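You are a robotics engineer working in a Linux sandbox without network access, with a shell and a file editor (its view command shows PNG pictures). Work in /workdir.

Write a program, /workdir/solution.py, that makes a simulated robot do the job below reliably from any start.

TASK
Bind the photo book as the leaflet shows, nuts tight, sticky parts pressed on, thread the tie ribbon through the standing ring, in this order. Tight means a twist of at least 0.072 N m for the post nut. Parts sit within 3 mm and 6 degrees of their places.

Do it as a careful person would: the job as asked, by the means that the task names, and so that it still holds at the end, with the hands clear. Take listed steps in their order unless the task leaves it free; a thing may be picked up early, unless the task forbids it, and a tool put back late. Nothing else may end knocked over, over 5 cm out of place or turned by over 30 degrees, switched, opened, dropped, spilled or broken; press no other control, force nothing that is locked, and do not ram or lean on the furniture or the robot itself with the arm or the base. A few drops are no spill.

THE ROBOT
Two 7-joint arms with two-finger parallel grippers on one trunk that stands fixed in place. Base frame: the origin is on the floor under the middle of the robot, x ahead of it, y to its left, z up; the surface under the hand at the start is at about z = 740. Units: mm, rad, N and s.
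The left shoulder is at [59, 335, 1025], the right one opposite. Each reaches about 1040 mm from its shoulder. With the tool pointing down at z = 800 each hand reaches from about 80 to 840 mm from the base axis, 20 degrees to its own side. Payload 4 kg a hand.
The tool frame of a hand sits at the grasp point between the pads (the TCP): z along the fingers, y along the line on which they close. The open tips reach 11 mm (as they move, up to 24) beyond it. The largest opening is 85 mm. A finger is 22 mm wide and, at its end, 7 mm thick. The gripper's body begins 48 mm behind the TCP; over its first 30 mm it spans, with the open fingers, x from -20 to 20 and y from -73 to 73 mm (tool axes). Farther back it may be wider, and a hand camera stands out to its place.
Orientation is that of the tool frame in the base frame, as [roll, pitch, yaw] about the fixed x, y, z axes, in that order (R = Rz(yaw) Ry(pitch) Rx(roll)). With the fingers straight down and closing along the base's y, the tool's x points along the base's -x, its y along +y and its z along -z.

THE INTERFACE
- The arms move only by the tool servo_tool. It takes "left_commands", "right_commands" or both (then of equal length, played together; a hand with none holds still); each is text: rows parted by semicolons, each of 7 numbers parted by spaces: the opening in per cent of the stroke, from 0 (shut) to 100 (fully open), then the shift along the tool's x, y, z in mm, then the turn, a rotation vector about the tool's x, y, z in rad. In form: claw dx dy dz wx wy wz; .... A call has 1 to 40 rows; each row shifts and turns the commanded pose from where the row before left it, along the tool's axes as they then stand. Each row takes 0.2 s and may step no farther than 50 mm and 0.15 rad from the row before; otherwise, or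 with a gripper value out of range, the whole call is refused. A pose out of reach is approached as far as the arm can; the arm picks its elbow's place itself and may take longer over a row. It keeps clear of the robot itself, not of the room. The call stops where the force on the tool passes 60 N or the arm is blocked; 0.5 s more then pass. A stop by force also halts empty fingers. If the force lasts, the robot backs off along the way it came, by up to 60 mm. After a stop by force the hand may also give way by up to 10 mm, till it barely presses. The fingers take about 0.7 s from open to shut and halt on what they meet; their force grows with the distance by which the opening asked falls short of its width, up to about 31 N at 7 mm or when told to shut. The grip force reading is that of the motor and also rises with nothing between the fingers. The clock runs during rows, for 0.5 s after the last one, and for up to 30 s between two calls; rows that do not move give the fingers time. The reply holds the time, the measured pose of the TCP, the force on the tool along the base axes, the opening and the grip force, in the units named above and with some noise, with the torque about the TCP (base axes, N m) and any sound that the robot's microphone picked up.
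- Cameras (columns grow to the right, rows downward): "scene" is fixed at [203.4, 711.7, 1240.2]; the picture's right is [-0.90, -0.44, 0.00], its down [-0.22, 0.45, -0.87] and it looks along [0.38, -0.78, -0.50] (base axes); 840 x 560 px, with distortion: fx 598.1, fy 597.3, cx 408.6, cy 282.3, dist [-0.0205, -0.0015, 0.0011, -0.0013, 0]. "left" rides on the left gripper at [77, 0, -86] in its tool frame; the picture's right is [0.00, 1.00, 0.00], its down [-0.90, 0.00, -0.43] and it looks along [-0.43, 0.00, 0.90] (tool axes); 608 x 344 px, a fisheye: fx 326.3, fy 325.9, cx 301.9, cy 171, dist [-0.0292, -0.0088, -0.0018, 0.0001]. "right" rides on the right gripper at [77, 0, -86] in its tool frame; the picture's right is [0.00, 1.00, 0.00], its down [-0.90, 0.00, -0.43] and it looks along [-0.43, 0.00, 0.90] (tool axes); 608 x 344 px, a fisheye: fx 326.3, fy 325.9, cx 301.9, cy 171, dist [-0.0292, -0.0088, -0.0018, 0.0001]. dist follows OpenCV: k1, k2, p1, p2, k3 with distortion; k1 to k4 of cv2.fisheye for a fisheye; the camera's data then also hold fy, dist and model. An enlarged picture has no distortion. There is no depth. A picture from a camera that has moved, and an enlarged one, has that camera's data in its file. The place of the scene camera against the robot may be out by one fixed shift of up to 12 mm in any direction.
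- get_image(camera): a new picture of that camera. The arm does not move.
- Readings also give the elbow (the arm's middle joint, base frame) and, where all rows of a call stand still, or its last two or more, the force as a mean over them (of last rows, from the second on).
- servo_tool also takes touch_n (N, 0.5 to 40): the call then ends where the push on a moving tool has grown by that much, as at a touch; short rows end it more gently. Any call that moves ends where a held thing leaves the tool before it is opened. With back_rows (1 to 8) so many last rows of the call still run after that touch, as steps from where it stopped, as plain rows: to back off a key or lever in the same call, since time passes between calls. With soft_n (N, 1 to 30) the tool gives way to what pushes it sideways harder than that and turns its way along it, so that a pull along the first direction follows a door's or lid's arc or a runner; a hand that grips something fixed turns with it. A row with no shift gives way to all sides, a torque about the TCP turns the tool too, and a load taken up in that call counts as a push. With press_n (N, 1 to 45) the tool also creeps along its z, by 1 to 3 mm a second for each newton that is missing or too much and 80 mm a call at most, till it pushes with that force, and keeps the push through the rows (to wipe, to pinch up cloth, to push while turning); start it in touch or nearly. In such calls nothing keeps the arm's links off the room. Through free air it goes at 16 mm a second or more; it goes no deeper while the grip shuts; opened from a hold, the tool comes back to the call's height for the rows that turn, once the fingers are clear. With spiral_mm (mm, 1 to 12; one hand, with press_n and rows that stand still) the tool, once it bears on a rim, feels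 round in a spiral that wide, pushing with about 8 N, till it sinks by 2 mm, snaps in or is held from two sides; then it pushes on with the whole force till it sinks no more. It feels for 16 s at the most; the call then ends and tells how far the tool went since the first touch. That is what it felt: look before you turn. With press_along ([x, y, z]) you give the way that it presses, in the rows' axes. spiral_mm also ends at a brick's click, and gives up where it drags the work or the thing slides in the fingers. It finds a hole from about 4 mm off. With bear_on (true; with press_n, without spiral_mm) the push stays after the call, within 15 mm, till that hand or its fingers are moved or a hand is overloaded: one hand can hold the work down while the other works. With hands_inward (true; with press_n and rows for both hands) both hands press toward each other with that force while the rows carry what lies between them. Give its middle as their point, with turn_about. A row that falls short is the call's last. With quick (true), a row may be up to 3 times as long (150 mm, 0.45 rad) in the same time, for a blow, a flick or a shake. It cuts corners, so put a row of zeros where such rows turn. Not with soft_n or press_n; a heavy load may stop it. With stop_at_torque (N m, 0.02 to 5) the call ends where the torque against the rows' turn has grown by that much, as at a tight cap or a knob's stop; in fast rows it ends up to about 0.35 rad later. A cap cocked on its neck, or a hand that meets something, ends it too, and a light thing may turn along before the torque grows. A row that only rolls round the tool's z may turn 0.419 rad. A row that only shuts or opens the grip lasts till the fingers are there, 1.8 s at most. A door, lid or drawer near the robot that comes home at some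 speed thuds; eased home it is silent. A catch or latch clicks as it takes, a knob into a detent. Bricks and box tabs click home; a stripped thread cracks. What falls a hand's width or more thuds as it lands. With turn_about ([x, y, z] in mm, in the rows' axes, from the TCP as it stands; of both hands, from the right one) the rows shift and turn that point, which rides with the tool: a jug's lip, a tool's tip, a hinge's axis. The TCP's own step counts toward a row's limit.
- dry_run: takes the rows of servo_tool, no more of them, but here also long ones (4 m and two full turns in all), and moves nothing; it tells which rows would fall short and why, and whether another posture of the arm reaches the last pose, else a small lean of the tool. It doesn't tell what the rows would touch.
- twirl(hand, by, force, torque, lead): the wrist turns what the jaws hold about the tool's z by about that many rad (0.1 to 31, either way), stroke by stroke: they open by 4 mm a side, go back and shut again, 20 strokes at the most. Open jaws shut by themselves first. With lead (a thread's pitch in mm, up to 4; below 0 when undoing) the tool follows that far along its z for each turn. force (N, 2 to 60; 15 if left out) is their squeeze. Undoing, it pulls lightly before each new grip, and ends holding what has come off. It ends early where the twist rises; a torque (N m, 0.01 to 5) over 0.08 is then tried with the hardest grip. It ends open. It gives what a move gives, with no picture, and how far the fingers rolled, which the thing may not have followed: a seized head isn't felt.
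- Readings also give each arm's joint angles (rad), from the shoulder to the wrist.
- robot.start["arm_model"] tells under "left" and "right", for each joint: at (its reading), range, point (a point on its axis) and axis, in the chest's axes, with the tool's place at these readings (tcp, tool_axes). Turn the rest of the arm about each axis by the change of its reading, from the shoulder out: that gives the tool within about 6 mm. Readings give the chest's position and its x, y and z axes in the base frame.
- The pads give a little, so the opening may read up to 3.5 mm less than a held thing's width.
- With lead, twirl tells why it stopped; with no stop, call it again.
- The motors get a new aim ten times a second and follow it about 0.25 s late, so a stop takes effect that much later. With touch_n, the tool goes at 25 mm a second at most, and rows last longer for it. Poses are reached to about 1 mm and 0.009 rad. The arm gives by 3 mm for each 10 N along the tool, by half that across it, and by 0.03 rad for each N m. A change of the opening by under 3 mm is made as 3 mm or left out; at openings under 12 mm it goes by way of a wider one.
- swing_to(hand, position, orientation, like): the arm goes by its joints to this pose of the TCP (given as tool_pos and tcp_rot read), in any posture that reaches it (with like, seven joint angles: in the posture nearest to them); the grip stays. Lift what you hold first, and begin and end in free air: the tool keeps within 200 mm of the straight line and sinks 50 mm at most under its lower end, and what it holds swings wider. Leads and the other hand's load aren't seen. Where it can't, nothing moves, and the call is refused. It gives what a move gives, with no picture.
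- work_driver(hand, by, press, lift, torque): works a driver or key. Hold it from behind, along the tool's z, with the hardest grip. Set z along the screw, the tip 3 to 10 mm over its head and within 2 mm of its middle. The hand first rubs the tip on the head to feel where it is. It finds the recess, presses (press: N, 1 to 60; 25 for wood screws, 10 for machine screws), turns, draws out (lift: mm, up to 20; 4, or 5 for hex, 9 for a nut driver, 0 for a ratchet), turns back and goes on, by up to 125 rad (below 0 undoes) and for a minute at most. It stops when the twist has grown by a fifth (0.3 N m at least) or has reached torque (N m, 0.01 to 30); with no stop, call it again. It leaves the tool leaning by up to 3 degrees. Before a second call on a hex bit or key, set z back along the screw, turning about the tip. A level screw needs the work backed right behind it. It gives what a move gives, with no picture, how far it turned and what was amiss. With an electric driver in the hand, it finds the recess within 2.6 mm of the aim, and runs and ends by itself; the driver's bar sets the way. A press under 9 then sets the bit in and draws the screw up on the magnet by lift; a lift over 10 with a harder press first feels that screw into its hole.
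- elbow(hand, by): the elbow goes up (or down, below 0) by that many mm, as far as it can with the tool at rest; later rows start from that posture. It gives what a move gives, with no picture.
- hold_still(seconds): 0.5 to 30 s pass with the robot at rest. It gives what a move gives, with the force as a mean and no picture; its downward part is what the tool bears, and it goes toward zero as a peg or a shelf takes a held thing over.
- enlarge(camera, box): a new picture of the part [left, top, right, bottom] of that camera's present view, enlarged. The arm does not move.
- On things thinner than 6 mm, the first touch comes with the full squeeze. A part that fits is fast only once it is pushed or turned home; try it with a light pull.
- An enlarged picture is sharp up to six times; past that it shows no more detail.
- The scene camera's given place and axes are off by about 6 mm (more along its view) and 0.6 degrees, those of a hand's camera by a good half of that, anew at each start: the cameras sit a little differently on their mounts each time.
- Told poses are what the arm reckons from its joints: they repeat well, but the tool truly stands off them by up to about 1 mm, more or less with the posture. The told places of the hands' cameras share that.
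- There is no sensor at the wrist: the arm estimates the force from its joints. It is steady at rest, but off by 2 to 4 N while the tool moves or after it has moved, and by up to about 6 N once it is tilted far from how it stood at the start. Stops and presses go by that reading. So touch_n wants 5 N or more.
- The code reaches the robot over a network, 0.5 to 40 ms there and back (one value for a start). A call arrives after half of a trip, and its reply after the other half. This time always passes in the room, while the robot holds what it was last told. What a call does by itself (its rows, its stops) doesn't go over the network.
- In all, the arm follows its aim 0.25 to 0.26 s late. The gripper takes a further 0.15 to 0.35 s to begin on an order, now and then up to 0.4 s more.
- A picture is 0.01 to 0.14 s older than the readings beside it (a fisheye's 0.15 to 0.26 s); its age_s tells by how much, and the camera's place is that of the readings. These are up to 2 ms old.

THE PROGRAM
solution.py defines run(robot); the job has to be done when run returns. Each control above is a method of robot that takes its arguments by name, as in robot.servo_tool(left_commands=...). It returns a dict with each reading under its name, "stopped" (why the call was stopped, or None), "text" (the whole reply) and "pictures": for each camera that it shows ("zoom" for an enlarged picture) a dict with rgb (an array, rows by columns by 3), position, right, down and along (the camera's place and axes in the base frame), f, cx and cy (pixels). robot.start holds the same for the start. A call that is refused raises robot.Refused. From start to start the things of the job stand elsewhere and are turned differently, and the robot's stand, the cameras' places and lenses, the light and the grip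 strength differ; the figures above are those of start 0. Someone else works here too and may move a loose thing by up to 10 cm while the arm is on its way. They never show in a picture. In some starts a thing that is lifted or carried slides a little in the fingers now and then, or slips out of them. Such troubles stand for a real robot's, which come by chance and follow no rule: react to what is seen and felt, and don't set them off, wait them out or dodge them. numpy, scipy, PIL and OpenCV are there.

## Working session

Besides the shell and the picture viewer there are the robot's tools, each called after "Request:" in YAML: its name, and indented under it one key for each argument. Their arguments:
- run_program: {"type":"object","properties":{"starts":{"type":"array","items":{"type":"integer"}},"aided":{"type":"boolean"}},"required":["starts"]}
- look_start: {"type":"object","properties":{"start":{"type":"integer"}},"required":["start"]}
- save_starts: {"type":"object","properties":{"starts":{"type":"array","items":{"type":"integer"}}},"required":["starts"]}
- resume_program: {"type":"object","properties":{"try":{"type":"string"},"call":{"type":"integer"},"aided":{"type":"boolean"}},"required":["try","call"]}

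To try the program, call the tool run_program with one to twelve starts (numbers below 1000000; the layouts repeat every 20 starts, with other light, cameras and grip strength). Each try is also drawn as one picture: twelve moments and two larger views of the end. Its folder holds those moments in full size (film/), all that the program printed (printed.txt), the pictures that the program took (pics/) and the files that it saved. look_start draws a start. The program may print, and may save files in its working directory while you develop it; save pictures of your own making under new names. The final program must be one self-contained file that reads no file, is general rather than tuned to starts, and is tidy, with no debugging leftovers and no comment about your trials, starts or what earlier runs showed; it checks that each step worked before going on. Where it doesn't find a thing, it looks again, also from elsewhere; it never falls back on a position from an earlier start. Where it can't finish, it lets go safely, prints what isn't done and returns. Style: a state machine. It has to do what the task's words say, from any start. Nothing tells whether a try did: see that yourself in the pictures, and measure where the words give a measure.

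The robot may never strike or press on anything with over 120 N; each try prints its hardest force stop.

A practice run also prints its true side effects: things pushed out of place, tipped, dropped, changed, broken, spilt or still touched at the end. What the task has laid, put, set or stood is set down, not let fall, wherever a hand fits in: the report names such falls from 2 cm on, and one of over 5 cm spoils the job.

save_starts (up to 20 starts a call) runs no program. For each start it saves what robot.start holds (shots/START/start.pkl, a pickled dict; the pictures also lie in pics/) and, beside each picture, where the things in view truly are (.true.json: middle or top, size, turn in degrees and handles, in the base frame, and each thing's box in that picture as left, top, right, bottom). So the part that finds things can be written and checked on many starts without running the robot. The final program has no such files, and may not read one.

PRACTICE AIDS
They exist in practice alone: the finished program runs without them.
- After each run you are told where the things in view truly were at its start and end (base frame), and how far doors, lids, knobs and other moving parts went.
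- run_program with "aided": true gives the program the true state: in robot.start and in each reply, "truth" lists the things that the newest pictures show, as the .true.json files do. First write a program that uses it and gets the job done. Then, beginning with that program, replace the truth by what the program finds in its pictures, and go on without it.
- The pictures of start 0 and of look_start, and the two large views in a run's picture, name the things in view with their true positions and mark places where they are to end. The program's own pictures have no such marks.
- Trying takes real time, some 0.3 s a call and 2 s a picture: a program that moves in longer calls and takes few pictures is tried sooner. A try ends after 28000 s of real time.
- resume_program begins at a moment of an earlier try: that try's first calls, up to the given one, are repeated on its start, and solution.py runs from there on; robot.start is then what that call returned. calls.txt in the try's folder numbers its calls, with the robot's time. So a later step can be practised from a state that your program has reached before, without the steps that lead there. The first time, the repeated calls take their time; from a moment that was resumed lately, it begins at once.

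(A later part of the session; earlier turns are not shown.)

```bash
cd /workdir; sed -n 330,562p src/f_job.py; cat dev/x6.py; cat b.sh; cat dev/h.py
```

```text
        hand = self.use(self.left)
        for x, y, yaw in ((540, 10, 90), (480, -20, 45), (620, -20, 0), (540, 90, 0), (540, -90, 60)):
            view = hand.watch(np.array([x, y, JIG_HEIGHT + JIG_FLOOR]), 260, 450, math.radians(yaw))
            hand.grey = table_grey([view])
            self.jig = spot_jig(view)
            if self.jig is not None:
                self.right.wall = self.jig[1, 3] - 600
                return State.CALIBRATE
        raise Trouble("the jig is not to be seen")

    def calibrate(self):
        for hand in self.hands:
            self.use(hand)
            middle = self.board(hand)
            views = [hand.watch(middle, 170, distance, hand.sign * math.radians(yaw + 15 * self.failures), math.radians(slope))
                     for yaw, slope, distance in ((0, 65, 330), (45, 80, 260), (90, 65, 260), (90, 90, 330), (135, 70, 260), (180, 80, 260))]
            hand.grey = table_grey(views)
            calibrate(hand, views, middle)
        self.measure_jig(self.right)
        return State.PARK_COVER

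    def park_cover(self):
        self.cover = self.lay(self.right, BACK_COVER, self.jig @ COVER_SPOT, (6, 3, 8, 5), self.put_aside)
        return State.PARK_RING

    def park_ring(self):
        self.ring = self.upend(RING, RING_SPOT, False)
        return State.PARK_NUT

    def park_nut(self):
        slot = sum(nut is not None for nut in self.nuts)
        self.nuts[slot] = self.upend(NUT, NUT_SPOTS[slot], False)
        return State.PARK_NUT if slot + 1 < len(POSTS) else State.GREEN_TAG

    def green_tag(self):
        self.measure_jig(self.use(self.right))
        self.right.overview = None
        self.lay(self.right, GREEN_TAG, self.jig @ GREEN_TAG_SEAT, (2.3, 2, 3.5, 3), self.put_in_recess)
        return State.BACK_COVER

    def back_cover(self):
        self.measure_jig(self.use(self.right))
        self.left_at.setdefault(BACK_COVER, self.cover)
        self.lay(self.right, BACK_COVER, self.jig, (2, 3.5, 2, 4), self.put_between_guides)
        return State.PRESS_COVER

    def press_cover(self):
        hand = self.use(self.right)
        hand.press(apply(self.jig, (30, 0, BACK_COVER.thickness)), heading(self.jig), 25)
        self.book(self.right)
        self.book(self.left)
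        return State.SHEET

    def sheet(self):
        part = SHEETS[self.laid]
        hand = self.right if part is SPACER else self.left
        goal = self.book(hand) @ shift(POSTS[0, 0] - part.holes, 0, FLOORS[self.laid])
        self.lay(hand, part, goal, (2.5, 2.5, 4.5, 4), self.put_on_posts)
        self.laid += 1
        return State.SHEET if self.laid < len(SHEETS) else State.SQUARE

    def square(self):
        hand = self.use(self.nearer_hand(place(self.jig)))
        book = self.book(hand)
        grips = (book @ pinch((24, 0, 11), yaw, 58, lean) for lean in LEANS for yaw in BOTH_WAYS[::-hand.sign])
        target = next((grip for grip in grips if hand.suits(grip)), None)
        if target is None:
            raise Trouble("the stack is out of reach")
        hand.opening = 74
        hand.travel(raised(target, HOVER))
        hand.approach(target, (HOVER - 2, HOVER - 4, HOVER - 6))
        if not hand.go(target, pace=3, touch_n=9):
            raise Trouble("the fingers do not pass the stack")
        hand.jaws(54)
        hand.release(14)
        if self.in_place(hand, FRONT_COVER, raised(book, FLOORS[-2]), (2, 2.5, 2.5, 3)) is None:
            raise Trouble("the stack is not square")
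        return State.SET_NUT if self.tight < len(POSTS) else State.HEART

    def set_nut(self):
        slot = self.tight
        hand = self.nearer_hand(apply(self.jig, POSTS[slot]))
        if self.failures and self.nut_on_post(self.use(hand), self.book(hand) @ shift(*POSTS[slot])):
            return State.TIGHTEN_NUT
        pose, self.nuts[slot] = self.nuts[slot], None
        if not self.stands_at(pose, NUT_SPOTS[slot]):
            if pose is not None:
                self.left_at[NUT] = pose
            pose = self.upend(NUT, NUT_SPOTS[slot], True)
        self.left_at[NUT] = level(*place(pose)[:2], JIG_HEIGHT + JIG_FLOOR, heading(self.jig))
        hold = NUT.holds[0]
        grip = Grip(pinch(hold.point, math.pi if hand is self.left else 0, hold.width), hold.width, 10)
        self.use(hand).take(Sighting(NUT, self.left_at[NUT], []), grip)
        self.nut_height = POST_TOP - self.onto_posts(hand, shift(*POSTS[slot]), POSTS[slot:], STACK_TOP, 6)
        return State.TIGHTEN_NUT

    def tighten_nut(self):
        hand, width = self.active, NUT.holds[0].width
        post = levelled(self.book(hand) @ shift(*POSTS[self.tight]))
        hand.part = None
        for _ in range(9):
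            if hand.width > width + 2:
                hand.opening = width + 8
                far = np.linalg.norm(place(hand.pose) - place(post)) > 75
                yaw = hand.sign * QUARTER if far else heading(hand.pose @ inverse(FINGERS_DOWN))
                tips = apply(post, (0, 0, max(self.nut_height, STACK_TOP) + 2.5))
                target = hand.eased(pinch(tips, yaw, width), tips, reach=UTMOST_REACH)
                if far:
                    hand.travel(raised(target, HOVER))
                hand.go(target, pace=2, touch_n=9)
            reply = hand.link.call("twirl", hand=hand.side, by=7.5, lead=THREAD_PITCH, torque=NUT_TORQUE)
            hand.forget_aim()
            self.nut_height -= THREAD_PITCH * reply["fingers rolled"] / (2 * math.pi)
            tight = "torque asked for" in (reply["stopped"] or "")
            if tight:
                break
        hand.opening = width + 8
        hand.withdraw()
        if not self.nut_on_post(hand, post):
            if self.failures:
                return State.SET_NUT
            raise Trouble("the nut does not show on its post")
        if not tight or self.nut_height > STACK_TOP + 1.5:
            raise Trouble("the nut is not tight")
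        self.tight += 1
        return State.SET_NUT if self.tight < len(POSTS) else State.HEART

    def heart(self):
        self.stick_on(HEART, HEART_SEAT, (0, 2))
        return State.WHITE_TAG

    def white_tag(self):
        self.stick_on(WHITE_TAG, WHITE_TAG_SEAT, (-13, 0))
        return State.RING

    def ring_on(self):
        hand, goal = self.use(self.right), self.front_cover() @ RING_SEAT
        pose, self.ring = self.ring, None
        if not self.stands_at(pose, RING_SPOT):
            if pose is not None:
                self.left_at[RING] = pose
            pose = self.upend(RING, RING_SPOT, True)
        self.left_at[RING] = level(*place(pose), heading(goal) + wrap(heading(pose) - heading(goal), math.pi))
        sighting = Sighting(RING, self.left_at[RING], [])
        grip = hand.shallow_grip(sighting, RING.holds[0], goal, BOTH_WAYS)
        if grip is None:
            raise Trouble("the standing ring lies out of reach")
        hand.take(sighting, grip)
        target = hand.eased(hand.aim_for(goal), place(goal))
        hand.carry(raised(target, 16))
        hand.approach(target, (10, 7, 5, 3))
        hand.check_hold()
        hand.push(22)
        self.left_at[RING] = goal
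        hand.release(14)
        sighting = hand.inspect(RING, goal)
        if sighting is None:
            raise Trouble("the standing ring does not show in its place")
        pose = level(*place(sighting.pose)[:2], goal[2, 3], heading(goal) + wrap(heading(sighting.pose) - heading(goal), math.pi))
        if (offset(goal, pose) > (2.6, 2, 5.5, 5)).any():
            raise Trouble("the standing ring has stuck beside its place")
        self.ring = pose
        return State.RIBBON

    def ribbon(self):
        hoop = self.ring @ level(0, 0, HOOP_HEIGHT, -QUARTER)
        giver = self.use(self.nearer_hand(place(hoop)))
        taker = self.left if giver is self.right else self.right
        if self.failures and self.is_threaded(giver, hoop):
            return State.DONE
        threading = Threading(giver, taker, self.jig, hoop)
        try:
            threading.fetch()
            threading.bring()
            lean = threading.hand_over(*threading.insert())
            self.use(taker)
            threading.draw(lean)
        except Trouble:
            threading.break_off()
            self.rest(taker)
            raise
        if not self.is_threaded(taker, hoop):
            raise Trouble("the ribbon does not run through the standing ring")
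        return State.DONE

    # ------------------------------------------------------------ the machine

    def step(self, state):
        """Works one state, and after a trouble tries it again a few times."""
        methods = {State.FIND_JIG: self.find_jig, State.CALIBRATE: self.calibrate, State.PARK_COVER: self.park_cover,
                   State.PARK_RING: self.park_ring, State.PARK_NUT: self.park_nut, State.GREEN_TAG: self.green_tag,
                   State.BACK_COVER: self.back_cover, State.PRESS_COVER: self.press_cover, State.SHEET: self.sheet,
                   State.SQUARE: self.square, State.SET_NUT: self.set_nut, State.TIGHTEN_NUT: self.tighten_nut,
                   State.HEART: self.heart, State.WHITE_TAG: self.white_tag, State.RING: self.ring_on,
                   State.RIBBON: self.ribbon}
        try:
            following = methods[state]()
        except Trouble as trouble:
            print(f"While {state.value}: {trouble}.")
            self.failures += 1
            self.recover()
            return state if self.failures < ATTEMPTS else State.GIVEN_UP
        self.failures, self.home = 0, None
        self.left_at.clear()
        return following

    def recover(self):
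        try:
            self.active.let_go()
        except Trouble as trouble:
            print(f"While letting go: {trouble}.")

    def finish(self):
        for hand in self.hands:
            try:
                hand.opening = FULL_OPENING
                self.rest(hand)
            except Trouble as trouble:
                print(f"While clearing the hands: {trouble}.")


def run(robot):
    job, state = Job(robot), State.FIND_JIG
    while state not in (State.DONE, State.GIVEN_UP):
        last, state = state, job.step(state)
    job.finish()
    if state is State.GIVEN_UP:
        steps = list(State)
        job.faults += [step.value for step in steps[steps.index(last):steps.index(State.DONE)]]
    if job.faults:
        print("Not done as asked:", "; ".join(job.faults))
    else:
        print("The photo book is bound and the ribbon is threaded.")
# short job: ring on the back cover, then the ribbon
def _park_ring(self):
    self.ring = self.upend(RING, RING_SPOT, True); return State.BACK_COVER
def _press_cover(self):
    self.front = raised(self.book(self.right), -1.5); return State.RING
Job.park_ring, Job.press_cover = _park_ring, _press_cover
#!/bin/bash
# b.sh [STOP_STATE|-] [RUN SNAP [extra.py]] : dev build
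cd /workdir; cat src/*.py dev/h.py > solution.py
[ -n "$1" ] && [ "$1" != - ] && echo "STOP_AT = '$1'" >> solution.py
[ -n "$2" ] && python - "$2" "$3" <<'P'
import sys,glob,pickle,base64
d=sorted(glob.glob(f"/workdir/runs/{sys.argv[1]}*"))[0]; s=pickle.load(open(d+"/snaps.pkl",'rb'))[int(sys.argv[2])]
open('/workdir/solution.py','a').write("RESUME = %r\n"%base64.b64encode(pickle.dumps(s))); print("resume",d.split('/')[-1],s[0],"call",s[1])
P
[ -n "$4" ] && cat "$4" >> solution.py
python -m py_compile solution.py


# ================= dev harness
import sys, pickle, time, base64, traceback
np.set_printoptions(precision=2, suppress=True, linewidth=200)
LOG, SNAPS, CALLS = [], [], [0]
STOP_AT, RESUME = None, None
def who(n=2):
    f, names = sys._getframe(n), []
    while f and len(names) < 6:
        if f.f_code.co_name in ("step", "_step", "run"): break
        if not f.f_code.co_name.startswith(("<", "_")): names.append(f.f_code.co_name)
        f = f.f_back
    return [x for x in names if x not in ("watch", "look_down", "look_round", "look")]
def show(p): return "None" if p is None else "%s rpy %s" % (place(p).round(1), np.degrees(Rotation.from_matrix(p[:3, :3]).as_euler("xyz")).round(1))
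def state(a, what=""):
    r = a.link.readings
    print("   ", what, a.side, "t", r["time_s"], time.strftime("%H:%M:%S"), place(a.pose), "F", a.reading("force"), "w", a.width, "g", a.reading("gripper_force"))
_look = Arm.look
def look(self, point, radius, tag=""):
    v = _look(self, point, radius)
    LOG.append(dict(jpg=cv2.imencode(".jpg", v.rgb.astype(np.uint8)[..., ::-1], [cv2.IMWRITE_JPEG_QUALITY, 97, cv2.IMWRITE_JPEG_SAMPLING_FACTOR, cv2.IMWRITE_JPEG_SAMPLING_FACTOR_444])[1], f=v.told_focus, cx=v.centre[0], cy=v.centre[1], position=v.told[:3, 3], right=v.told[:3, 0], down=v.told[:3, 1], along=v.told[:3, 2],
                    cam=self.side, tag=tag or (who() + [""])[0], mount=self.mount, zoom=self.zoom, width=self.width, point=np.array(point), radius=radius, grey=self.grey, tool=self.pose, marks=[], fits=[], state=CURRENT[0]))
    v.log, v.index = LOG[-1], len(LOG) - 1
    return v
Arm.look = look
CURRENT = [""]
_fit = fit_edges
def fit_edges(views, edges, pose, *a, **k):
    p, s = _fit(views, edges, pose, *a, **k)
    for v in views:
        v.log["marks"].append(v.project(apply(p, (edges(apply(inverse(p), v.eye)) if callable(edges) else edges)[:, :3]))); v.log["fits"].append((pose, p, s))
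    print("    fit", [v.index for v in views], "/".join(who()[:2]), "%.2f" % s, show(p), "| moved", show(inverse(pose) @ p))
    return p, s
_body = fit_body
def fit_body(views, tint, body, guesses, *a):
    t = time.time(); p, s = _body(views, tint, body, guesses, *a)
    for v in views: v.log["marks"].append(v.project(apply(p, body))); v.log["fits"].append((guesses[0], p, s))
    print("    body", [v.index for v in views], "/".join(who()[:2]), "%.2f" % s, show(p), "tilt %.0f" % np.degrees(tilt(p)), "%.1fs" % (time.time() - t))
    return p, s
_hind = hindrances
def hindrances(sighting, grips, missed):
    t = time.time(); s = _hind(sighting, grips, missed)
    if len(sighting.views) > 1: print("    hind", [v.index for v in sighting.views], "best", s.argmin(), np.sort(s)[:6].round(1), "%.1fs" % (time.time() - t))
    return s
_offset = offset
def offset(goal, pose):
    print("    off", show(inverse(goal) @ pose)); return _offset(goal, pose)
_call = Link.call
def call(self, control, **k):
    CALLS[0] += 1
    r = _call(self, control, **k)
    side = "left" if "left_commands" in k or k.get("hand") == "left" else "right"
    if r.get("stopped"):
        print("    STOP", "/".join(who()[:4]), "touch" if "changed by as much" in r["stopped"] else r["stopped"][:150], r.get(side + "_tool_pos"), r.get(side + "_force"))
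    if control == "twirl": print("    twirl", r["fingers rolled"], r.get(side + "_tool_pos"), r.get(side + "_force"), r.get(side + "_torque"), r.get(side + "_gripper_width"))
    for l in r.get("text", "").split("\n"):
        if "out of reach" in l: print("    SHORT", "/".join(who()[:4]), l[:250])
        if "sound" in l or "heard" in l or "microphone" in l: print("    SOUND", "/".join(who()[:4]), l[:200])
    return r
Link.call = call
def traced(cls, name):
    f = getattr(cls, name)
    def _g(self, *a, **k):
        try: return f(self, *a, **k)
        finally: state(self, name)
    setattr(cls, name, _g)
for _n in ("jaws", "push"): traced(Hand, _n)
_onr = on_ribbon
def on_ribbon(views, frame, points):
    p = _onr(views, frame, points)
    for v in views: v.log["marks"].append(v.project(apply(frame, p[::max(1, len(p) // 150)]))); v.log["frame"] = frame
    print("    ribbon", [v.index for v in views], "/".join(who()[:2]), len(p), *((p.min(0), p.max(0)) if len(p) else ()))
    return p
_grips = ribbon_grips
def ribbon_grips(view, jig, n):
    t = time.time(); e, st = _grips(view, jig, n); print("    ends", view.index, [(place(inverse(jig) @ x)[:2].round(), round(np.degrees(heading(inverse(jig) @ x)) + 90)) for x in e], len(st), "%.1fs" % (time.time() - t))
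    view.log["marks"].append(view.project(np.array([apply(x, (d, 0, 0)) for x in e for d in range(-22, 1, 2)] + [place(x) for x in st[::5]]).reshape(-1, 3))); view.log["jig"] = jig; return e, st
_pup = Threading.pinch_up
def pinch_up(self, target):
    print("    pinch", place(inverse(self.jig) @ target @ shift(-11, 0, 24))[:2].round(), "lean %.0f" % (180 - np.degrees(tilt(target)))); return _pup(self, target)
Threading.pinch_up = pinch_up
_draw = Threading.draw
def draw(self, lean):
    self.taker.look(place(self.hoop), 30, "taken"); return _draw(self, lean)
Threading.draw = draw
_over = Threading.hand_over
def hand_over(self, lean, end):
    print("    over lean %.0f" % np.degrees(lean), end, "corner", self.corner()); return _over(self, lean, end)
Threading.hand_over = hand_over
def freeze(job):
    names = {v: k for k, v in globals().items() if isinstance(v, Part)}; names.update({p: i for i, p in enumerate(PAGES)})
    d = {k: v for k, v in vars(job).items() if k not in ("left", "right", "hands", "active", "left_at")}
    d["left_at"] = {names[k]: v for k, v in job.left_at.items()}; d["active"] = job.active and job.active.side
    d["H"] = [{k: (names[v] if k == "part" and v is not None else v) for k, v in vars(h).items() if k not in ("link", "chain", "overview")} for h in job.hands]
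    return pickle.dumps(d)
def thaw(job, blob):
    d = pickle.loads(blob); part = lambda k: PAGES[k] if isinstance(k, int) else globals()[k]
    for h, hd in zip(job.hands, d.pop("H")):
        vars(h).update(hd); h.part = None if h.part is None else part(h.part)
    vars(job).update(d); job.left_at = {part(k): v for k, v in d["left_at"].items()}; job.active = d["active"] and getattr(job, d["active"])
def experiment(job, st): return st
def run(robot):
    sys.stdout = open("out.txt", "w"); model = robot.start.get("arm_model")
    global RESUME
    RESUME = RESUME if robot.start['time_s'] > 0 else None
    try:
        if RESUME:
            name, CALLS[0], blob, model = pickle.loads(base64.b64decode(RESUME)); robot.start["arm_model"] = model
        job, st = Job(robot), State.FIND_JIG
        if RESUME: thaw(job, blob); st = experiment(job, State[name])
        while st not in (State.DONE, State.GIVEN_UP):
            CURRENT[0] = st.name; SNAPS.append((st.name, CALLS[0], freeze(job), model))
            print("==", len(SNAPS) - 1, st.name, "call", CALLS[0], "t", job.left.link.readings["time_s"], "pic", len(LOG), "laid", job.laid, "fail", job.failures, time.strftime("%H:%M:%S")); sys.stdout.flush()
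            if st.name == STOP_AT: break
            st = job.step(st)
        print("END", st.name); job.finish()
    except Exception:
        traceback.print_exc(file=sys.stdout)
    finally:
        pickle.dump(LOG, open("log.pkl", "wb")); pickle.dump(SNAPS, open("snaps.pkl", "wb")); sys.stdout.flush()
```

```bash
cd /workdir; for s in 6 9 2 8 0 15; do echo "### $s"; sed -n '/RIBBON call/,$p' runs/049_start$s/out.txt | grep -E "==|ends|pinch|ribbon|over|While|END" | cut -c1-170 | head -40; done; cat dev/vm.py
```

```text
### 6
== 7 RIBBON call 235 t 443.9 pic 37 laid 0 fail 0 17:29:25
    ends 37 [(array([-16., 132.]), -1), (array([ 16., 122.]), 0)] 22 0.2s
    pinch [ 16. 122.] lean 2
    STOP play/go/lower/pinch_up touch [667.5, -60.2, 765.2] [0.5, 0.1, 1.7]
    ends 38 [(array([ 17., 120.]), 8), (array([-16., 133.]), 0)] 26 0.2s
    pinch [ 17. 123.] lean 2
    STOP play/go/lower/pinch_up touch [668.3, -60.3, 765.1] [0.0, -0.1, 2.7]
    ends 39 [(array([-16., 132.]), 0)] 47 0.3s
    pinch [-16. 129.] lean 2
    STOP play/go/lower/pinch_up touch [674.4, -28.7, 765.1] [1.1, -1.0, 2.7]
    ends 40 [] 38 0.3s
    pinch [15. 91.] lean 2
    STOP play/go/lower/pinch_up touch [637.1, -62.2, 765.0] [0.2, -1.3, 2.7]
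    ends 41 [] 23 0.5s
    pinch [-24.  88.] lean 2
    STOP play/go/lower/pinch_up touch [633.2, -16.7, 765.5] [0.8, -0.8, 2.5]
    ends 42 [] 9 0.3s
    pinch [ 20. 126.] lean 2
    STOP play/go/lower/pinch_up touch [667.3, -57.1, 765.1] [-0.6, 0.8, 2.2]
    ends 43 [] 32 0.2s
    pinch [-12. 129.] lean 2
    STOP play/go/lower/pinch_up touch [674.8, -29.0, 765.5] [-1.6, -0.5, 3.6]
    ends 44 [] 28 0.3s
    pinch [-18. 154.] lean 2
    STOP play/go/lower/pinch_up touch [696.6, -19.0, 765.7] [-0.8, 0.1, 3.1]
    ends 45 [] 15 0.5s
    pinch [  3. 176.] lean 2
    STOP play/go/lower/pinch_up touch [716.4, -39.0, 765.4] [-0.1, 0.6, 1.8]
    ends 46 [] 1 0.7s
    pinch [-18. 211.] lean 8
    STOP play/go/lower/pinch_up touch [751.7, -22.2, 766.0] [-0.3, -0.1, 2.8]
    ends 47 [] 4 0.3s
    ends 48 [] 6 0.8s
    pinch [ 10. 235.] lean 10
    STOP play/go/lower/pinch_up touch [777.1, -51.2, 766.5] [1.1, -0.3, 2.9]
While threading the ribbon: no end of the ribbon can be got hold of.
== 8 RIBBON call 450 t 795.1 pic 49 laid 0 fail 1 17:35:03
    ribbon [49, 50] is_threaded/ribbon 0
    ends 51 [] 0 0.1s
    ends 52 [] 0 0.1s
### 9
== 7 RIBBON call 232 t 432.6 pic 37 laid 0 fail 0 17:29:02
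    ends 37 [(array([-15., 132.]), 0), (array([ 18., 122.]), 0)] 34 0.2s
    pinch [ 18. 122.] lean 2
    STOP play/go/lower/pinch_up touch [719.7, -61.1, 765.6] [-1.2, -0.3, 2.2]
    ends 38 [(array([-14., 133.]), 0)] 11 0.2s
    pinch [-14. 136.] lean 4
    STOP play/go/lower/pinch_up touch [732.2, -29.1, 765.9] [-0.5, -0.4, 2.6]
    ends 39 [(array([-14., 129.]), 2)] 36 0.2s
    pinch [-14. 126.] lean 3
    STOP play/go/lower/pinch_up touch [723.0, -29.6, 765.7] [-0.1, -0.5, 1.4]
    ends 40 [(array([-13., 127.]), 12)] 29 0.3s
    pinch [-13. 127.] lean 3
    STOP play/go/lower/pinch_up touch [723.3, -28.6, 765.6] [0.8, 0.8, 2.0]
    ends 41 [] 25 0.4s
    pinch [-16.  94.] lean 2
    STOP play/go/lower/pinch_up touch [691.6, -27.4, 765.3] [0.7, 0.1, 1.7]
    ends 42 [] 43 0.4s
    pinch [-10.  89.] lean 2
    STOP play/go/lower/pinch_up touch [683.8, -26.1, 765.9] [-1.2, 1.2, 2.9]
    ends 43 [] 23 0.4s
    pinch [ 11. 131.] lean 2
    STOP play/go/lower/pinch_up touch [726.9, -49.0, 766.3] [0.2, 0.6, 2.1]
    ends 44 [] 12 0.3s
    pinch [  5. 174.] lean 12
    STOP play/go/lower/pinch_up touch [764.5, -42.4, 767.3] [0.3, 0.4, 2.3]
    ends 45 [] 6 0.3s
    ends 46 [] 4 0.3s
    pinch [ 10. 191.] lean 23
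    STOP play/go/lower/pinch_up touch [778.6, -53.8, 767.6] [-1.0, -0.8, 1.9]
    ends 47 [] 11 0.6s
    ends 48 [] 11 0.6s
    pinch [-18. 201.] lean 19
    STOP play/go/lower/pinch_up touch [790.7, -25.9, 767.4] [-0.9, 0.3, 1.6]
While threading the ribbon: no end of the ribbon can be got hold of.
== 8 RIBBON call 430 t 745.5 pic 49 laid 0 fail 1 17:33:53
    ribbon [49, 50] is_threaded/ribbon 0
    ends 51 [] 0 0.1s
    ends 52 [] 3 0.2s
    ends 53 [] 4 0.5s
    ends 54 [] 6 0.6s
### 2
== 7 RIBBON call 234 t 425.7 pic 37 laid 0 fail 0 17:29:01
    ends 37 [(array([-16., 132.]), -1), (array([ 16., 122.]), 0)] 27 0.2s
    pinch [ 16. 122.] lean 16
    STOP play/go/lower/pinch_up touch [811.6, -61.1, 766.5] [0.4, 0.1, 0.2]
    ends 38 [(array([-16., 133.]), 0), (array([ 15., 119.]), -19)] 28 0.2s
    pinch [ 16. 122.] lean 20
    STOP play/go/lower/pinch_up touch [809.7, -62.4, 766.9] [-0.7, 0.7, 1.6]
    ends 39 [(array([-16., 133.]), 0)] 34 0.2s
    pinch [-17. 130.] lean 20
    STOP play/go/lower/pinch_up touch [816.9, -29.3, 766.8] [0.7, 1.1, 1.6]
    ends 40 [(array([-18., 128.]), -12)] 40 0.2s
    pinch [-18. 128.] lean 23
    STOP play/go/lower/pinch_up touch [814.0, -27.5, 766.8] [0.1, 0.8, 1.4]
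    ends 41 [(array([-17., 125.]), 1)] 39 0.2s
    pinch [-17. 128.] lean 20
    STOP play/go/lower/pinch_up touch [815.8, -28.6, 766.7] [-1.0, 1.0, 1.6]
    ends 42 [(array([-31.,  86.]), -52)] 34 0.4s
    pinch [28. 77.] lean 8
    STOP play/go/lower/pinch_up touch [769.1, -74.0, 765.7] [-0.1, -0.2, 1.5]
    ends 43 [(array([-30.,  86.]), -52)] 25 0.2s
    ends 44 [] 23 0.2s
    pinch [-10. 122.] lean 19
    STOP play/go/lower/pinch_up touch [809.6, -35.5, 766.7] [0.2, 1.5, 1.4]
    ends 45 [(array([-35.,  86.]), -51)] 30 0.4s
    ends 46 [(array([-35.,  86.]), -52)] 27 0.3s
    pinch [-38.  81.] lean 16
    STOP play/go/lower/pinch_up touch [770.4, -8.6, 766.5] [-0.2, -0.2, 0.7]
    ends 47 [] 15 0.6s
    ends 48 [] 19 0.4s
While threading the ribbon: no end of the ribbon can be got hold of.
== 8 RIBBON call 401 t 678.1 pic 49 laid 0 fail 1 17:32:35
    ribbon [49, 50] is_threaded/ribbon 0
    ends 51 [] 23 0.7s
    ends 52 [] 12 0.4s
    ends 53 [] 14 0.5s
    ends 54 [] 14 0.4s
    ends 55 [] 18 0.4s
    pinch [ 12. 142.] lean 21
    STOP play/go/lower/pinch_up touch [829.2, -56.9, 766.6] [-0.1, 1.5, 1.9]
    ends 56 [] 22 0.6s
### 8
== 7 RIBBON call 234 t 418.1 pic 37 laid 0 fail 0 17:29:16
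    ends 37 [(array([ 17., 122.]), 0), (array([-15., 132.]), 0)] 26 0.2s
    pinch [ 17. 122.] lean 18
    STOP play/go/lower/pinch_up touch [809.8, 38.8, 766.6] [-1.7, 2.0, 2.1]
    ends 38 [(array([ 16., 119.]), -5), (array([-16., 132.]), 0)] 22 0.2s
    pinch [ 16. 122.] lean 17
    STOP play/go/lower/pinch_up touch [810.1, 39.3, 766.4] [-2.3, 0.5, 1.8]
    ends 39 [(array([-15., 132.]), 0), (array([ 17., 115.]), -1)] 49 0.2s
    pinch [ 17. 112.] lean 16
    STOP play/go/lower/pinch_up touch [800.9, 38.2, 766.6] [-1.5, 0.5, 3.1]
    ends 40 [(array([-15., 132.]), -1)] 38 0.4s
    pinch [-15. 132.] lean 17
    STOP play/go/lower/pinch_up touch [820.5, 70.6, 766.4] [-3.2, 1.7, 2.2]
    ends 41 [(array([18., 70.]), -2), (array([-17.,  70.]), 6)] 34 0.4s
    pinch [18. 70.] lean 9
    STOP play/go/lower/pinch_up touch [761.7, 37.2, 765.5] [-2.6, 0.4, 1.2]
    ribbon [42, 43, 44] survey/insert 5550 [-39.22 -13.65  10.13] [-12.72  -2.15  25.63]
    ribbon [45, 46, 47] survey/insert 4854 [ -2.67  -6.05 -11.22] [20.83  3.45  6.78]
    over lean 4 [14.41 -2.8  -5.84] corner [-5.57  3.05 -6.92]
    ribbon [49, 50] is_threaded/ribbon 1348 [-19.5   0.5 -14. ] [-14.5   8.   -5.5]
    ribbon [49, 50] is_threaded/ribbon 1688 [ 14.5  -4.5 -14. ] [19.5  3.  -5.5]
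    ribbon [49, 50] is_threaded/ribbon 0
While threading the ribbon: the ribbon does not run through the standing ring.
== 8 RIBBON call 374 t 641.7 pic 51 laid 0 fail 1 17:32:44
    ribbon [51, 52] is_threaded/ribbon 1422 [-19.5  -4.  -14. ] [-14.5   7.   -5.5]
    ribbon [51, 52] is_threaded/ribbon 1655 [ 14.5  -2.5 -14. ] [19.5  5.5 -5.5]
    ribbon [51, 52] is_threaded/ribbon 0
    ends 53 [(array([-16.,  70.]), -1)] 22 0.2s
    pinch [-16.  70.] lean 7
    STOP play/go/lower/pinch_up touch [763.1, 71.7, 765.6] [-2.6, 1.0, 0.5]
    ribbon [54, 55, 56] survey/insert 8804 [-40.59  -7.24 -12.13] [-2.09  8.26 21.87]
While threading the ribbon: no free end of the right length shows at the fingers.
== 9 RIBBON call 427 t 729.3 pic 57 laid 0 fail 2 17:34:10
    ribbon [57, 58] is_threaded/ribbon 1409 [-19.5  -4.  -14. ] [-14.5   7.   -5.5]
    ribbon [57, 58] is_threaded/ribbon 842 [ 14.5  -3.  -13.5] [19.   4.5 -5.5]
    ribbon [57, 58] is_threaded/ribbon 0
    ends 59 [] 15 0.5s
    pinch [33. 73.] lean 10
    STOP play/go/lower/pinch_up touch [764.6, 21.9, 765.9] [-2.4, -0.6, 2.0]
    ends 60 [] 24 0.5s
### 0
== 7 RIBBON call 235 t 445.7 pic 37 laid 0 fail 0 17:29:08
    ends 37 [(array([ 15., 122.]), -1), (array([-17., 132.]), -1)] 33 0.2s
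    pinch [ 15. 122.] lean 2
    STOP play/go/lower/pinch_up touch [668.4, -61.2, 764.6] [1.2, 0.0, 0.9]
    ends 38 [(array([-17., 132.]), 0), (array([17., 73.]), -15)] 34 0.2s
    pinch [17. 73.] lean 2
    STOP play/go/lower/pinch_up touch [618.4, -65.1, 764.6] [-0.2, 2.0, 1.2]
    ribbon [39, 40, 41] survey/insert 4928 [-44.8  -11.34   7.99] [-21.3   -0.84  20.99]
    STOP play/go/insert/ribbon touch [564.1, -84.7, 823.6] [-2.0, -1.8, 5.1]
While threading the ribbon: the fingers meet something behind the standing ring.
== 8 RIBBON call 299 t 553.4 pic 42 laid 0 fail 1 17:31:10
    ribbon [42, 43] is_threaded/ribbon 0
    ends 44 [(array([-18., 132.]), 5)] 31 0.2s
    pinch [-18. 132.] lean 2
    STOP play/go/lower/pinch_up touch [679.0, -27.5, 764.8] [1.1, 0.9, 1.9]
    ends 45 [] 28 0.2s
    pinch [-10.  93.] lean 2
    STOP play/go/lower/pinch_up touch [634.5, -27.3, 765.5] [-1.4, 0.0, 4.4]
    ends 46 [] 28 0.4s
    pinch [-18.  78.] lean 2
    STOP play/go/lower/pinch_up touch [623.1, -22.3, 765.3] [-1.1, 1.0, 3.1]
    ends 47 [] 23 0.3s
    pinch [29. 95.] lean 2
    STOP play/go/lower/pinch_up touch [636.0, -83.2, 764.9] [0.7, -2.2, 3.0]
    ends 48 [] 29 0.6s
    pinch [-26.  89.] lean 2
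    STOP play/go/lower/pinch_up touch [632.3, -11.9, 765.3] [-0.9, -0.5, 3.3]
    ends 49 [] 31 0.7s
    pinch [-5. 93.] lean 2
    STOP play/go/lower/pinch_up touch [635.1, -48.3, 765.1] [-0.1, -0.9, 3.0]
    ends 50 [] 19 1.2s
    pinch [ -3. 149.] lean 2
    STOP play/go/lower/pinch_up touch [695.5, -45.7, 765.8] [0.3, -0.1, 2.0]
    ends 51 [(array([  6., 171.]), 127)] 21 0.5s
    pinch [-23. 166.] lean 2
    STOP play/go/lower/pinch_up touch [707.1, -14.1, 765.4] [-0.8, -1.7, 3.6]
    ends 52 [] 0 1.0s
    ends 53 [] 1 0.4s
    ends 54 [] 4 1.5s
    pinch [ 26. 230.] lean 11
### 15
== 10 RIBBON call 363 t 656.2 pic 53 laid 0 fail 0 17:32:44
    ends 53 [(array([-16., 132.]), 0), (array([ 16., 122.]), 0)] 28 0.3s
    pinch [ 16. 122.] lean 11
    STOP play/go/lower/pinch_up touch [762.8, -10.8, 765.9] [-1.9, 0.9, 2.7]
    ends 54 [(array([-16., 132.]), 0), (array([ 15., 119.]), -9)] 21 0.3s
    pinch [ 16. 122.] lean 12
    STOP play/go/lower/pinch_up touch [762.5, -11.7, 765.8] [-1.1, -0.5, 2.3]
    ends 55 [(array([-16., 132.]), -1), (array([22., 81.]), 67)] 28 0.5s
    pinch [-16. 129.] lean 16
    STOP play/go/lower/pinch_up touch [767.3, 21.0, 766.1] [-1.8, 1.9, 2.7]
    ends 56 [(array([-16., 129.]), -11), (array([ 3., 94.]), -5)] 37 0.7s
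    pinch [ 3. 94.] lean 8
    STOP play/go/lower/pinch_up touch [736.1, 1.4, 765.3] [-0.8, 1.7, 3.8]
    ends 57 [(array([-16., 129.]), -11), (array([24., 82.]), 65)] 26 0.6s
    pinch [-15. 132.] lean 18
    STOP play/go/lower/pinch_up touch [769.3, 19.2, 766.7] [-1.5, 0.3, 1.4]
    ends 58 [(array([24., 82.]), 66), (array([-15.,  71.]), -11)] 34 0.3s
    pinch [-15.  71.] lean 6
    STOP play/go/lower/pinch_up touch [713.9, 19.1, 765.2] [-0.7, 1.3, 2.6]
    ribbon [59, 60, 61] survey/insert 3749 [-43.58  -4.68  -1.92] [-33.08   2.32  21.58]
While threading the ribbon: no free end of the right length shows at the fingers.
== 11 RIBBON call 496 t 864.3 pic 62 laid 0 fail 1 17:35:45
    ribbon [62, 63] is_threaded/ribbon 0
    ends 64 [] 16 0.6s
    pinch [11. 99.] lean 8
    STOP play/go/lower/pinch_up touch [739.8, -0.2, 766.2] [-1.0, 1.8, 3.4]
    ends 65 [(array([33., 84.]), 45)] 14 1.0s
    pinch [31. 86.] lean 4
    STOP play/go/lower/pinch_up touch [726.2, -19.1, 764.7] [-0.7, 0.8, 2.5]
    ends 66 [] 18 0.9s
    pinch [20. 87.] lean 6
    STOP play/go/lower/pinch_up touch [729.2, -16.8, 765.0] [-1.9, 1.0, 1.4]
    ends 67 [] 21 0.4s
    pinch [-12. 116.] lean 15
    STOP play/go/lower/pinch_up touch [751.9, 20.9, 766.2] [-1.9, 0.6, 1.1]
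    ends 68 [] 20 0.6s
    ends 69 [] 20 0.7s
    pinch [  1. 118.] lean 12
    STOP play/go/lower/pinch_up touch [755.6, 8.6, 766.0] [-1.0, 0.7, 2.4]
    ends 70 [(array([  0., 207.]), 149)] 33 0.4s
"""vm.py RUN cols size idx|tag ... : pictures of a run's log with their fitted marks"""
import sys,glob,pickle; sys.path.insert(0,'/workdir/dev')
import numpy as np, cv2
from view import sheet
class Pic(dict):
    def __missing__(s,k):
        if k!='rgb': raise KeyError(k)
        return np.ascontiguousarray(cv2.imdecode(s['jpg'],1)[...,::-1])
def runlog(r):
    g=glob.glob(f"/workdir/runs/{r}/log.pkl") or glob.glob(f"/workdir/runs/{r}*/log.pkl")
    return [Pic(p) for p in pickle.load(open(g[0],'rb'))]
def marked(p):
    im=np.ascontiguousarray(p['rgb'])
    for m in p.get('marks',[])[-2:]:
        for u in m.reshape(-1,2):
            if np.all(np.abs(u)<5000): cv2.circle(im,tuple(int(round(x*8)) for x in u),8,(0,255,0),-1,cv2.LINE_AA,3)
    return im
if __name__=="__main__":
    ims=[];lab=[]
    for r in sys.argv[1].split(','):
        L=runlog(r); ids=[]
        for a in sys.argv[4:]:
            if ':' in a: ids+=list(range(len(L)))[slice(*[int(x) if x else None for x in a.split(':')])]
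            elif a.lstrip('-').isdigit(): ids.append(int(a)%len(L))
            else: ids+=[i for i,p in enumerate(L) if a in (p['tag'],p.get('state'))]
        for i in ids: ims.append(marked(L[i])); lab.append(f"{r} {i} {L[i]['tag']}")
    sheet(ims,'/workdir/tmp/a.png',int(sys.argv[2]),int(sys.argv[3]),lab)
```

```bash
cd /workdir; python dev/vm.py 049_start6,049_start9,049_start2 5 380 37:42
```

```text
(no output)
```

View /workdir/tmp/a.png

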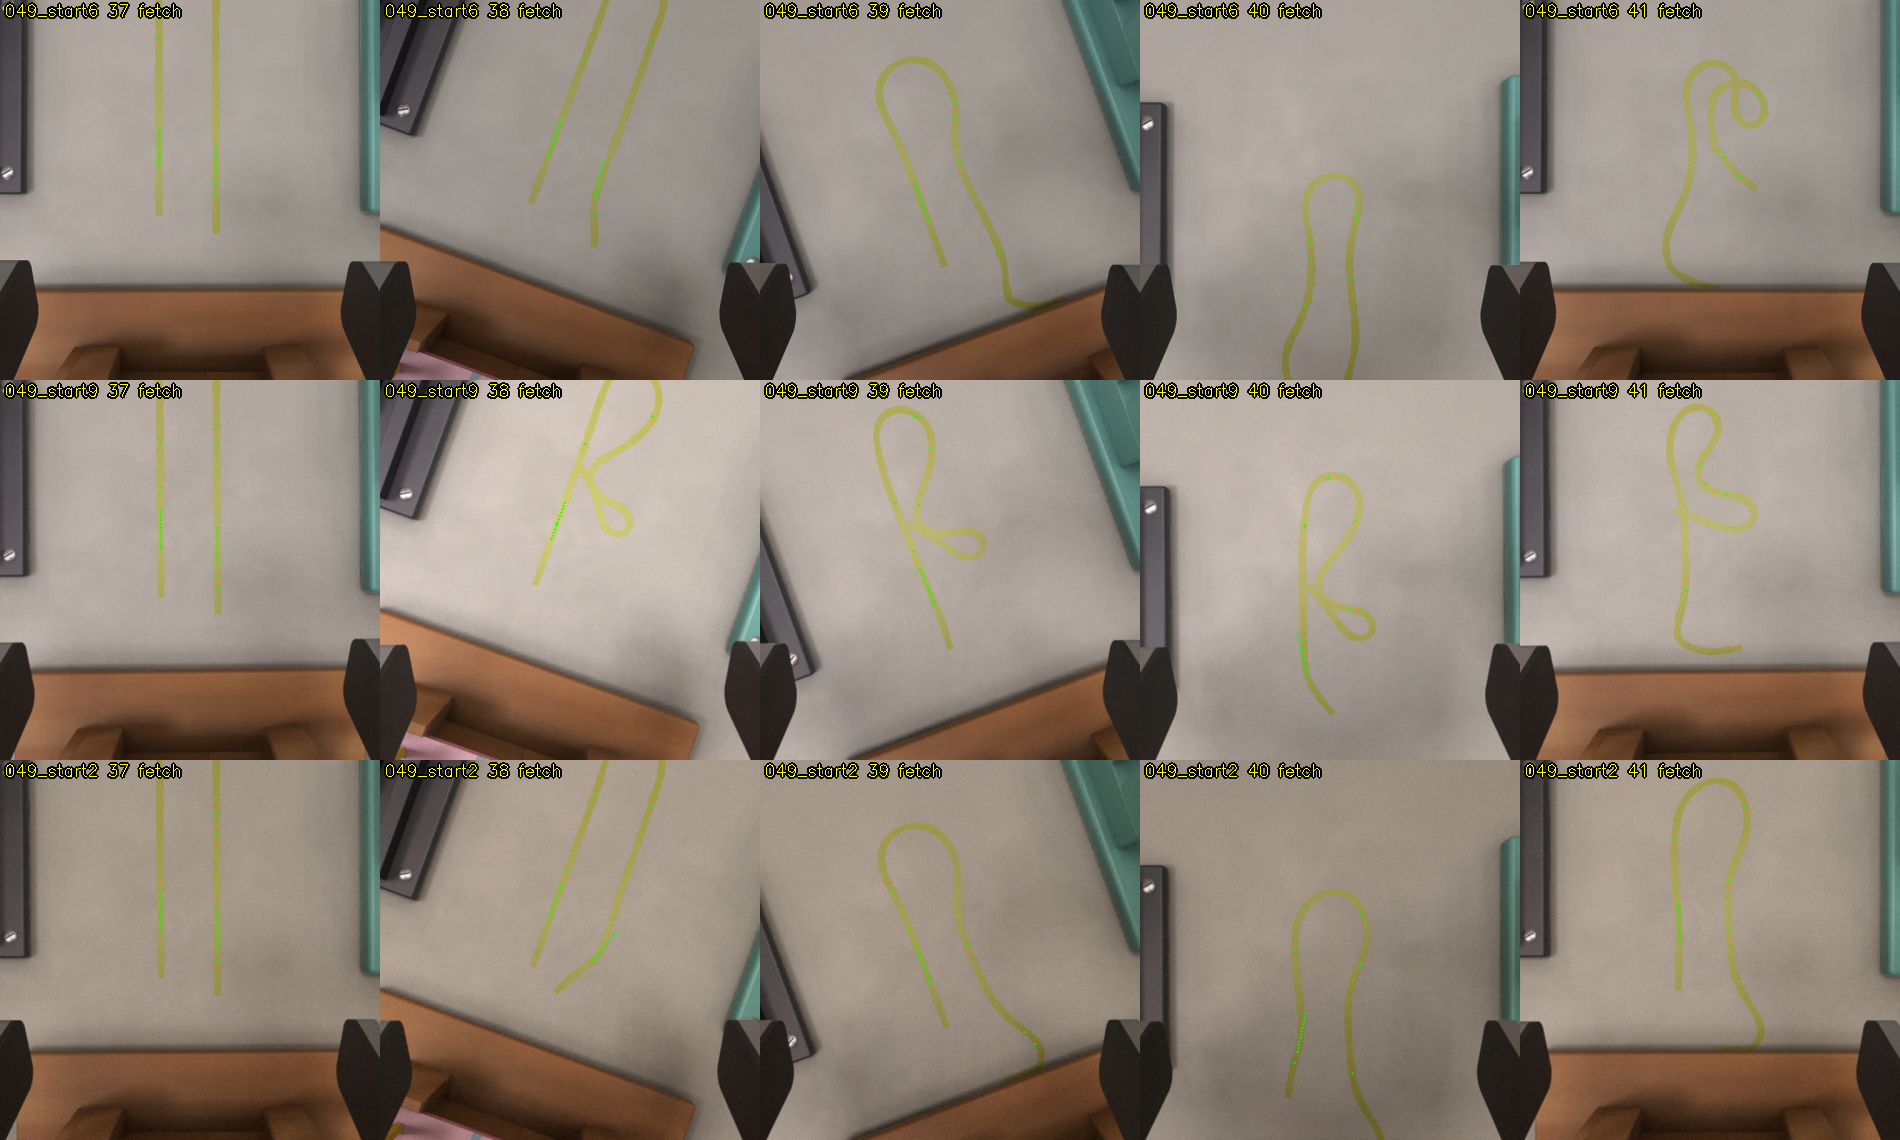

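```bash
cd /workdir; cat dev/x7.py; cat dev/pv.py; for r in runs/048_start*; do echo "## $r"; grep -vE "fit |^==|STOP" $r/out.txt | cut -c1-200 | tail -14; done
```

```text
# pinch experiment
def _cal(self):
    import random
    giver = self.nearer_hand(apply(self.jig, (34, 0, 0))); other = self.left if giver is self.right else self.right
    self.rest(other)
    P = apply(self.jig, (0, 115, TABLE - JIG_HEIGHT))
    giver.grey = table_grey([giver.watch(P, 100, 250, giver.sign * math.pi)]); other.grey = giver.grey
    trials = [(0, 8), (0, 15), (3, 8), (3, 15), (6, 8), (6, 15), (10, 8), (10, 15), (15, 5), (15, 15)]
    random.Random(int(self.jig[0, 3] * 100)).shuffle(trials)
    eye = corner_at(P + (0, 0, 70), 0.1)
    giver.travel(eye)
    other.opening = 0; other.travel(other.viewpoint(P + (0, 0, 65), 330, -other.sign * math.radians(55), math.radians(30)))
    for n, (lean, force) in enumerate(trials):
        try:
            giver.opening = 85; giver.move(eye); giver.jaws(85)
            view = giver.look(P, 65)
            ends = sorted((e for e in ribbon_ends(view) if e[0, 0] < -0.7), key=lambda e: e[1, 3])
            if not ends: print("no ends"); break
            end = ends[n % len(ends)]
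            target = end @ corner_at((0, 0, 0), math.radians(lean))
            if giver.chain.reach(target) > UTMOST_REACH: print("reach", lean); continue
            giver.opening = 15
            giver.move(raised(target, 20)); giver.approach(target, (10, 6, 4))
            giver.lower(raised(target, -8), 5); state(giver, "touch")
            giver.wait(4, press_n=force); state(giver, "pressed")
            giver.opening = 0
            giver.wait(8, press_n=force); state(giver, "shut"); giver.forget_aim()
            giver.go(raised(target, 25), pace=5)
            up = giver.overhead(shift(25, 0, 55) @ target, 0, UTMOST_REACH)
            giver.go(up, pace=10)
            tip = apply(up, (-11, 0, 24))
            other.look(tip - (0, 0, 12), 30, f"L{lean} F{force} a")
            giver.go(*[up @ shift(-11, 0, 24) @ turn(0, a, 0) @ shift(11, 0, -24) for a in (0.08, 0, 0.08, 0)], pace=5)
            giver.wait(40); giver.wait(30)
            other.look(tip - (0, 0, 12), 30, f"L{lean} F{force} b")
            giver.go(shift(2, 0, 25) @ target, shift(-2, 0, 2) @ target, pace=8); giver.release(16)
        except Trouble as t:
            print("TROUBLE", t); giver.jaws(16); giver.go(raised(giver.pose, 30))
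    return State.DONE
Job.calibrate = _cal
import sys,glob; sys.path.insert(0,'/workdir/dev')
from vm import runlog
from view import sheet
ims=[];lab=[];T={}
for d in sorted(glob.glob(f'/workdir/runs/{sys.argv[1]}*')):
    L=runlog(d.split('/')[-1])
    for i,p in enumerate(L):
        if p['tag'].endswith(' '+sys.argv[2]): T.setdefault(p['tag'],[]).append((d.split('start')[-1],i,p['rgb']))
for t in sorted(T,key=lambda t:(t[0],int(t.split()[0][1:]),int(t.split()[1][1:]))):
    for s,i,im in T[t]: ims.append(im); lab.append(f"{t[:-2]} s{s} {i}")
sheet(ims,'/workdir/tmp/a.png',int(sys.argv[3]),int(sys.argv[4]),lab)
## runs/048_start1
    touch right t 72.7 17:09:56 [660.  -61.9 764.9] F [-0.7, -0.3, 1.3] w 14.4 g 0.0
    pressed right t 74.0 17:09:57 [660.4 -61.8 764.7] F [-5.5, -2.6, 14.9] w 14.8 g 0.4
    shut right t 77.0 17:10:01 [662.6 -61.5 764.7] F [-3.2, -1.9, 15.4] w 0.0 g 21.1
    jaws right t 101.4 17:10:33 [658.1 -61.5 766.7] F [-0.1, -1.5, 1.2] w 15.9 g 0.0
    jaws right t 110.2 17:10:38 [637.9 -51.6 834.8] F [-0.1, -1.0, 0.9] w 85.2 g 0.0
    ends 5 ['[659.4 -30.4 740. ] rpy [   0.     0.  -179.3]', '[645.5 -63.  740. ] rpy [  0.    0.  163.6]']
    touch right t 120.7 17:10:44 [665.9 -30.2 765.8] F [-0.3, -0.8, 1.6] w 15.2 g 0.5
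    pressed right t 122.0 17:10:45 [666.6 -29.4 765.7] F [-3.0, -1.2, 7.8] w 15.2 g 0.6
    shut right t 125.2 17:10:49 [668.6 -30.4 765.7] F [-1.6, -3.3, 8.6] w 0.0 g 27.4
    jaws right t 149.6 17:11:20 [665.2 -30.  767.5] F [0.1, -1.7, 0.9] w 15.9 g 0.1
    jaws right t 158.2 17:11:25 [638.4 -50.5 835.3] F [-0.8, -1.3, -1.1] w 85.2 g 0.1
    ends 8 []
no ends
END DONE
## runs/048_start12
    SHORT play/go/move right hand out of reach, approached as far as the arm can: row 8 (row 8: joint 7 at its end (1 is at the shoulder); short by 1.0 mm and 0.07 rad)
TROUBLE the right arm does not reach its goal
    jaws right t 111.3 17:10:29 [599.6 -47.  817.7] F [1.6, 0.7, -0.9] w 14.5 g 0.0
    SHORT play/go right hand out of reach, approached as far as the arm can: row 1 (row 1: joint 7 at its end (1 is at the shoulder); short by 11.0 mm and 0.017 rad)
    jaws right t 115.7 17:10:31 [593.9 -40.8 834.7] F [1.0, -0.6, -0.3] w 85.2 g 0.0
    ends 7 ['[603.7 -53.4 740. ] rpy [  0.    0.  171.8]', '[614.8 -26.6 740. ] rpy [   0.     0.  -179.9]']
    touch right t 126.0 17:10:38 [623.3 -26.5 766. ] F [0.4, -0.4, 1.5] w 15.6 g 0.2
    pressed right t 127.3 17:10:38 [623.4 -26.3 765.9] F [-5.1, -3.0, 14.5] w 15.6 g 0.4
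    shut right t 130.7 17:10:42 [625.2 -24.8 765.6] F [-1.4, -0.5, 15.5] w 0.0 g 20.3
    jaws right t 154.8 17:11:12 [621.3 -26.3 766.9] F [-0.7, 0.2, 2.0] w 16.0 g 0.1
    jaws right t 163.2 17:11:17 [593.5 -41.3 835. ] F [0.5, -0.1, -1.8] w 85.2 g 0.1
    ends 10 []
no ends
END DONE
## runs/048_start13
    ends 14 ['[650.8  48.4 740. ] rpy [   0.     0.  -176.1]']
    SHORT play/go/move left hand out of reach, approached as far as the arm can: row 7 (row 7: joint 7 at its end (1 is at the shoulder); short by 2.0 mm and 0.122 rad)
TROUBLE the left arm does not reach its goal
    jaws left t 200.1 17:12:07 [641.2  55.6 821.8] F [1.0, 0.4, -0.2] w 14.7 g 0.0
    SHORT play/go left hand out of reach, approached as far as the arm can: row 1 (row 1: joint 7 at its end (1 is at the shoulder); short by 18.0 mm and 0.0 rad)
    jaws left t 204.4 17:12:10 [634.9  57.7 835.3] F [-0.9, 0.6, -0.3] w 85.1 g 0.0
    ends 15 ['[650.8  48.6 740. ] rpy [   0.     0.  -177.1]']
    SHORT play/go/move left hand out of reach, approached as far as the arm can: row 7 (row 7: joint 7 at its end (1 is at the shoulder); short by 2.0 mm and 0.087 rad)
TROUBLE the left arm does not reach its goal
    jaws left t 207.9 17:12:13 [641.5  55.5 821.2] F [0.2, -0.8, -0.3] w 15.7 g 0.1
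    SHORT play/go left hand out of reach, approached as far as the arm can: row 1 (row 1: joint 7 at its end (1 is at the shoulder); short by 18.0 mm and 0.0 rad)
END DONE
    SHORT play/go/move/travel left hand out of reach, approached as far as the arm can: row 1 (row 1: joint 7 at its end (1 is at the shoulder); short by 17.0 mm and 0.0 rad)
While clearing the hands: the left arm does not reach its goal.
## runs/048_start14
    jaws right t 52.4 17:09:44 [594.5 -90.9 835.2] F [0.1, 2.4, -1.2] w 85.2 g 0.2
    ends 2 ['[611.7 -79.  740. ] rpy [   0.     0.  -179.7]', '[ 602.  -109.9  740. ] rpy [   0.     0.  -179.4]']
    touch right t 62.6 17:09:51 [ 606.2 -109.7  767.2] F [1.0, 0.1, 0.2] w 15.3 g 0.0
    pressed right t 63.9 17:09:51 [ 606.8 -109.4  767. ] F [-2.3, 0.7, 4.9] w 15.3 g 0.1
    shut right t 66.6 17:09:55 [ 606.6 -108.5  766.9] F [-1.2, 0.8, 4.6] w 0.0 g 24.0
    jaws right t 90.9 17:10:29 [ 604.  -109.5  767.5] F [0.0, 1.1, 0.3] w 15.9 g 0.1
    jaws right t 99.4 17:10:34 [594.6 -91.1 834.8] F [0.1, 0.9, -0.3] w 85.2 g 0.1
    ends 5 []
no ends
END DONE
## runs/048_start19
TROUBLE the right arm does not reach its goal
    jaws right t 304.7 17:14:17 [635.3 -46.5 844.9] F [1.2, 0.5, 0.1] w 15.6 g 0.1
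    SHORT play/go right hand out of reach, approached as far as the arm can: row 1 (row 1: joint 7 at its end (1 is at the shoulder); short by 19.0 mm and 0.0 rad)
    SHORT play/go/move right hand out of reach, approached as far as the arm can: row 1 (row 1: joint 7 at its end (1 is at the shoulder); short by 18.0 mm and 0.052 rad)
TROUBLE the right arm does not reach its goal
    jaws right t 308.8 17:14:20 [633.9 -45.6 852.2] F [1.8, 0.4, 0.9] w 15.6 g 0.0
    SHORT play/go right hand out of reach, approached as far as the arm can: row 1 (row 1: joint 7 at its end (1 is at the shoulder); short by 19.0 mm and 0.0 rad)
    SHORT play/go/move right hand out of reach, approached as far as the arm can: row 1 (row 1: joint 7 at its end (1 is at the shoulder); short by 24.0 mm and 0.07 rad)
TROUBLE the right arm does not reach its goal
    jaws right t 313.2 17:14:22 [631.5 -44.2 858.3] F [1.7, 1.7, 1.0] w 16.4 g 0.0
    SHORT play/go right hand out of reach, approached as far as the arm can: row 1 (row 1: joint 7 at its end (1 is at the shoulder); short by 20.0 mm and 0.0 rad)
END DONE
    SHORT play/go/move/travel right hand out of reach, approached as far as the arm can: row 1 (row 1: joint 7 at its end (1 is at the shoulder); short by 16.0 mm and 0.0 rad)
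While clearing the hands: the right arm does not reach its goal.
```

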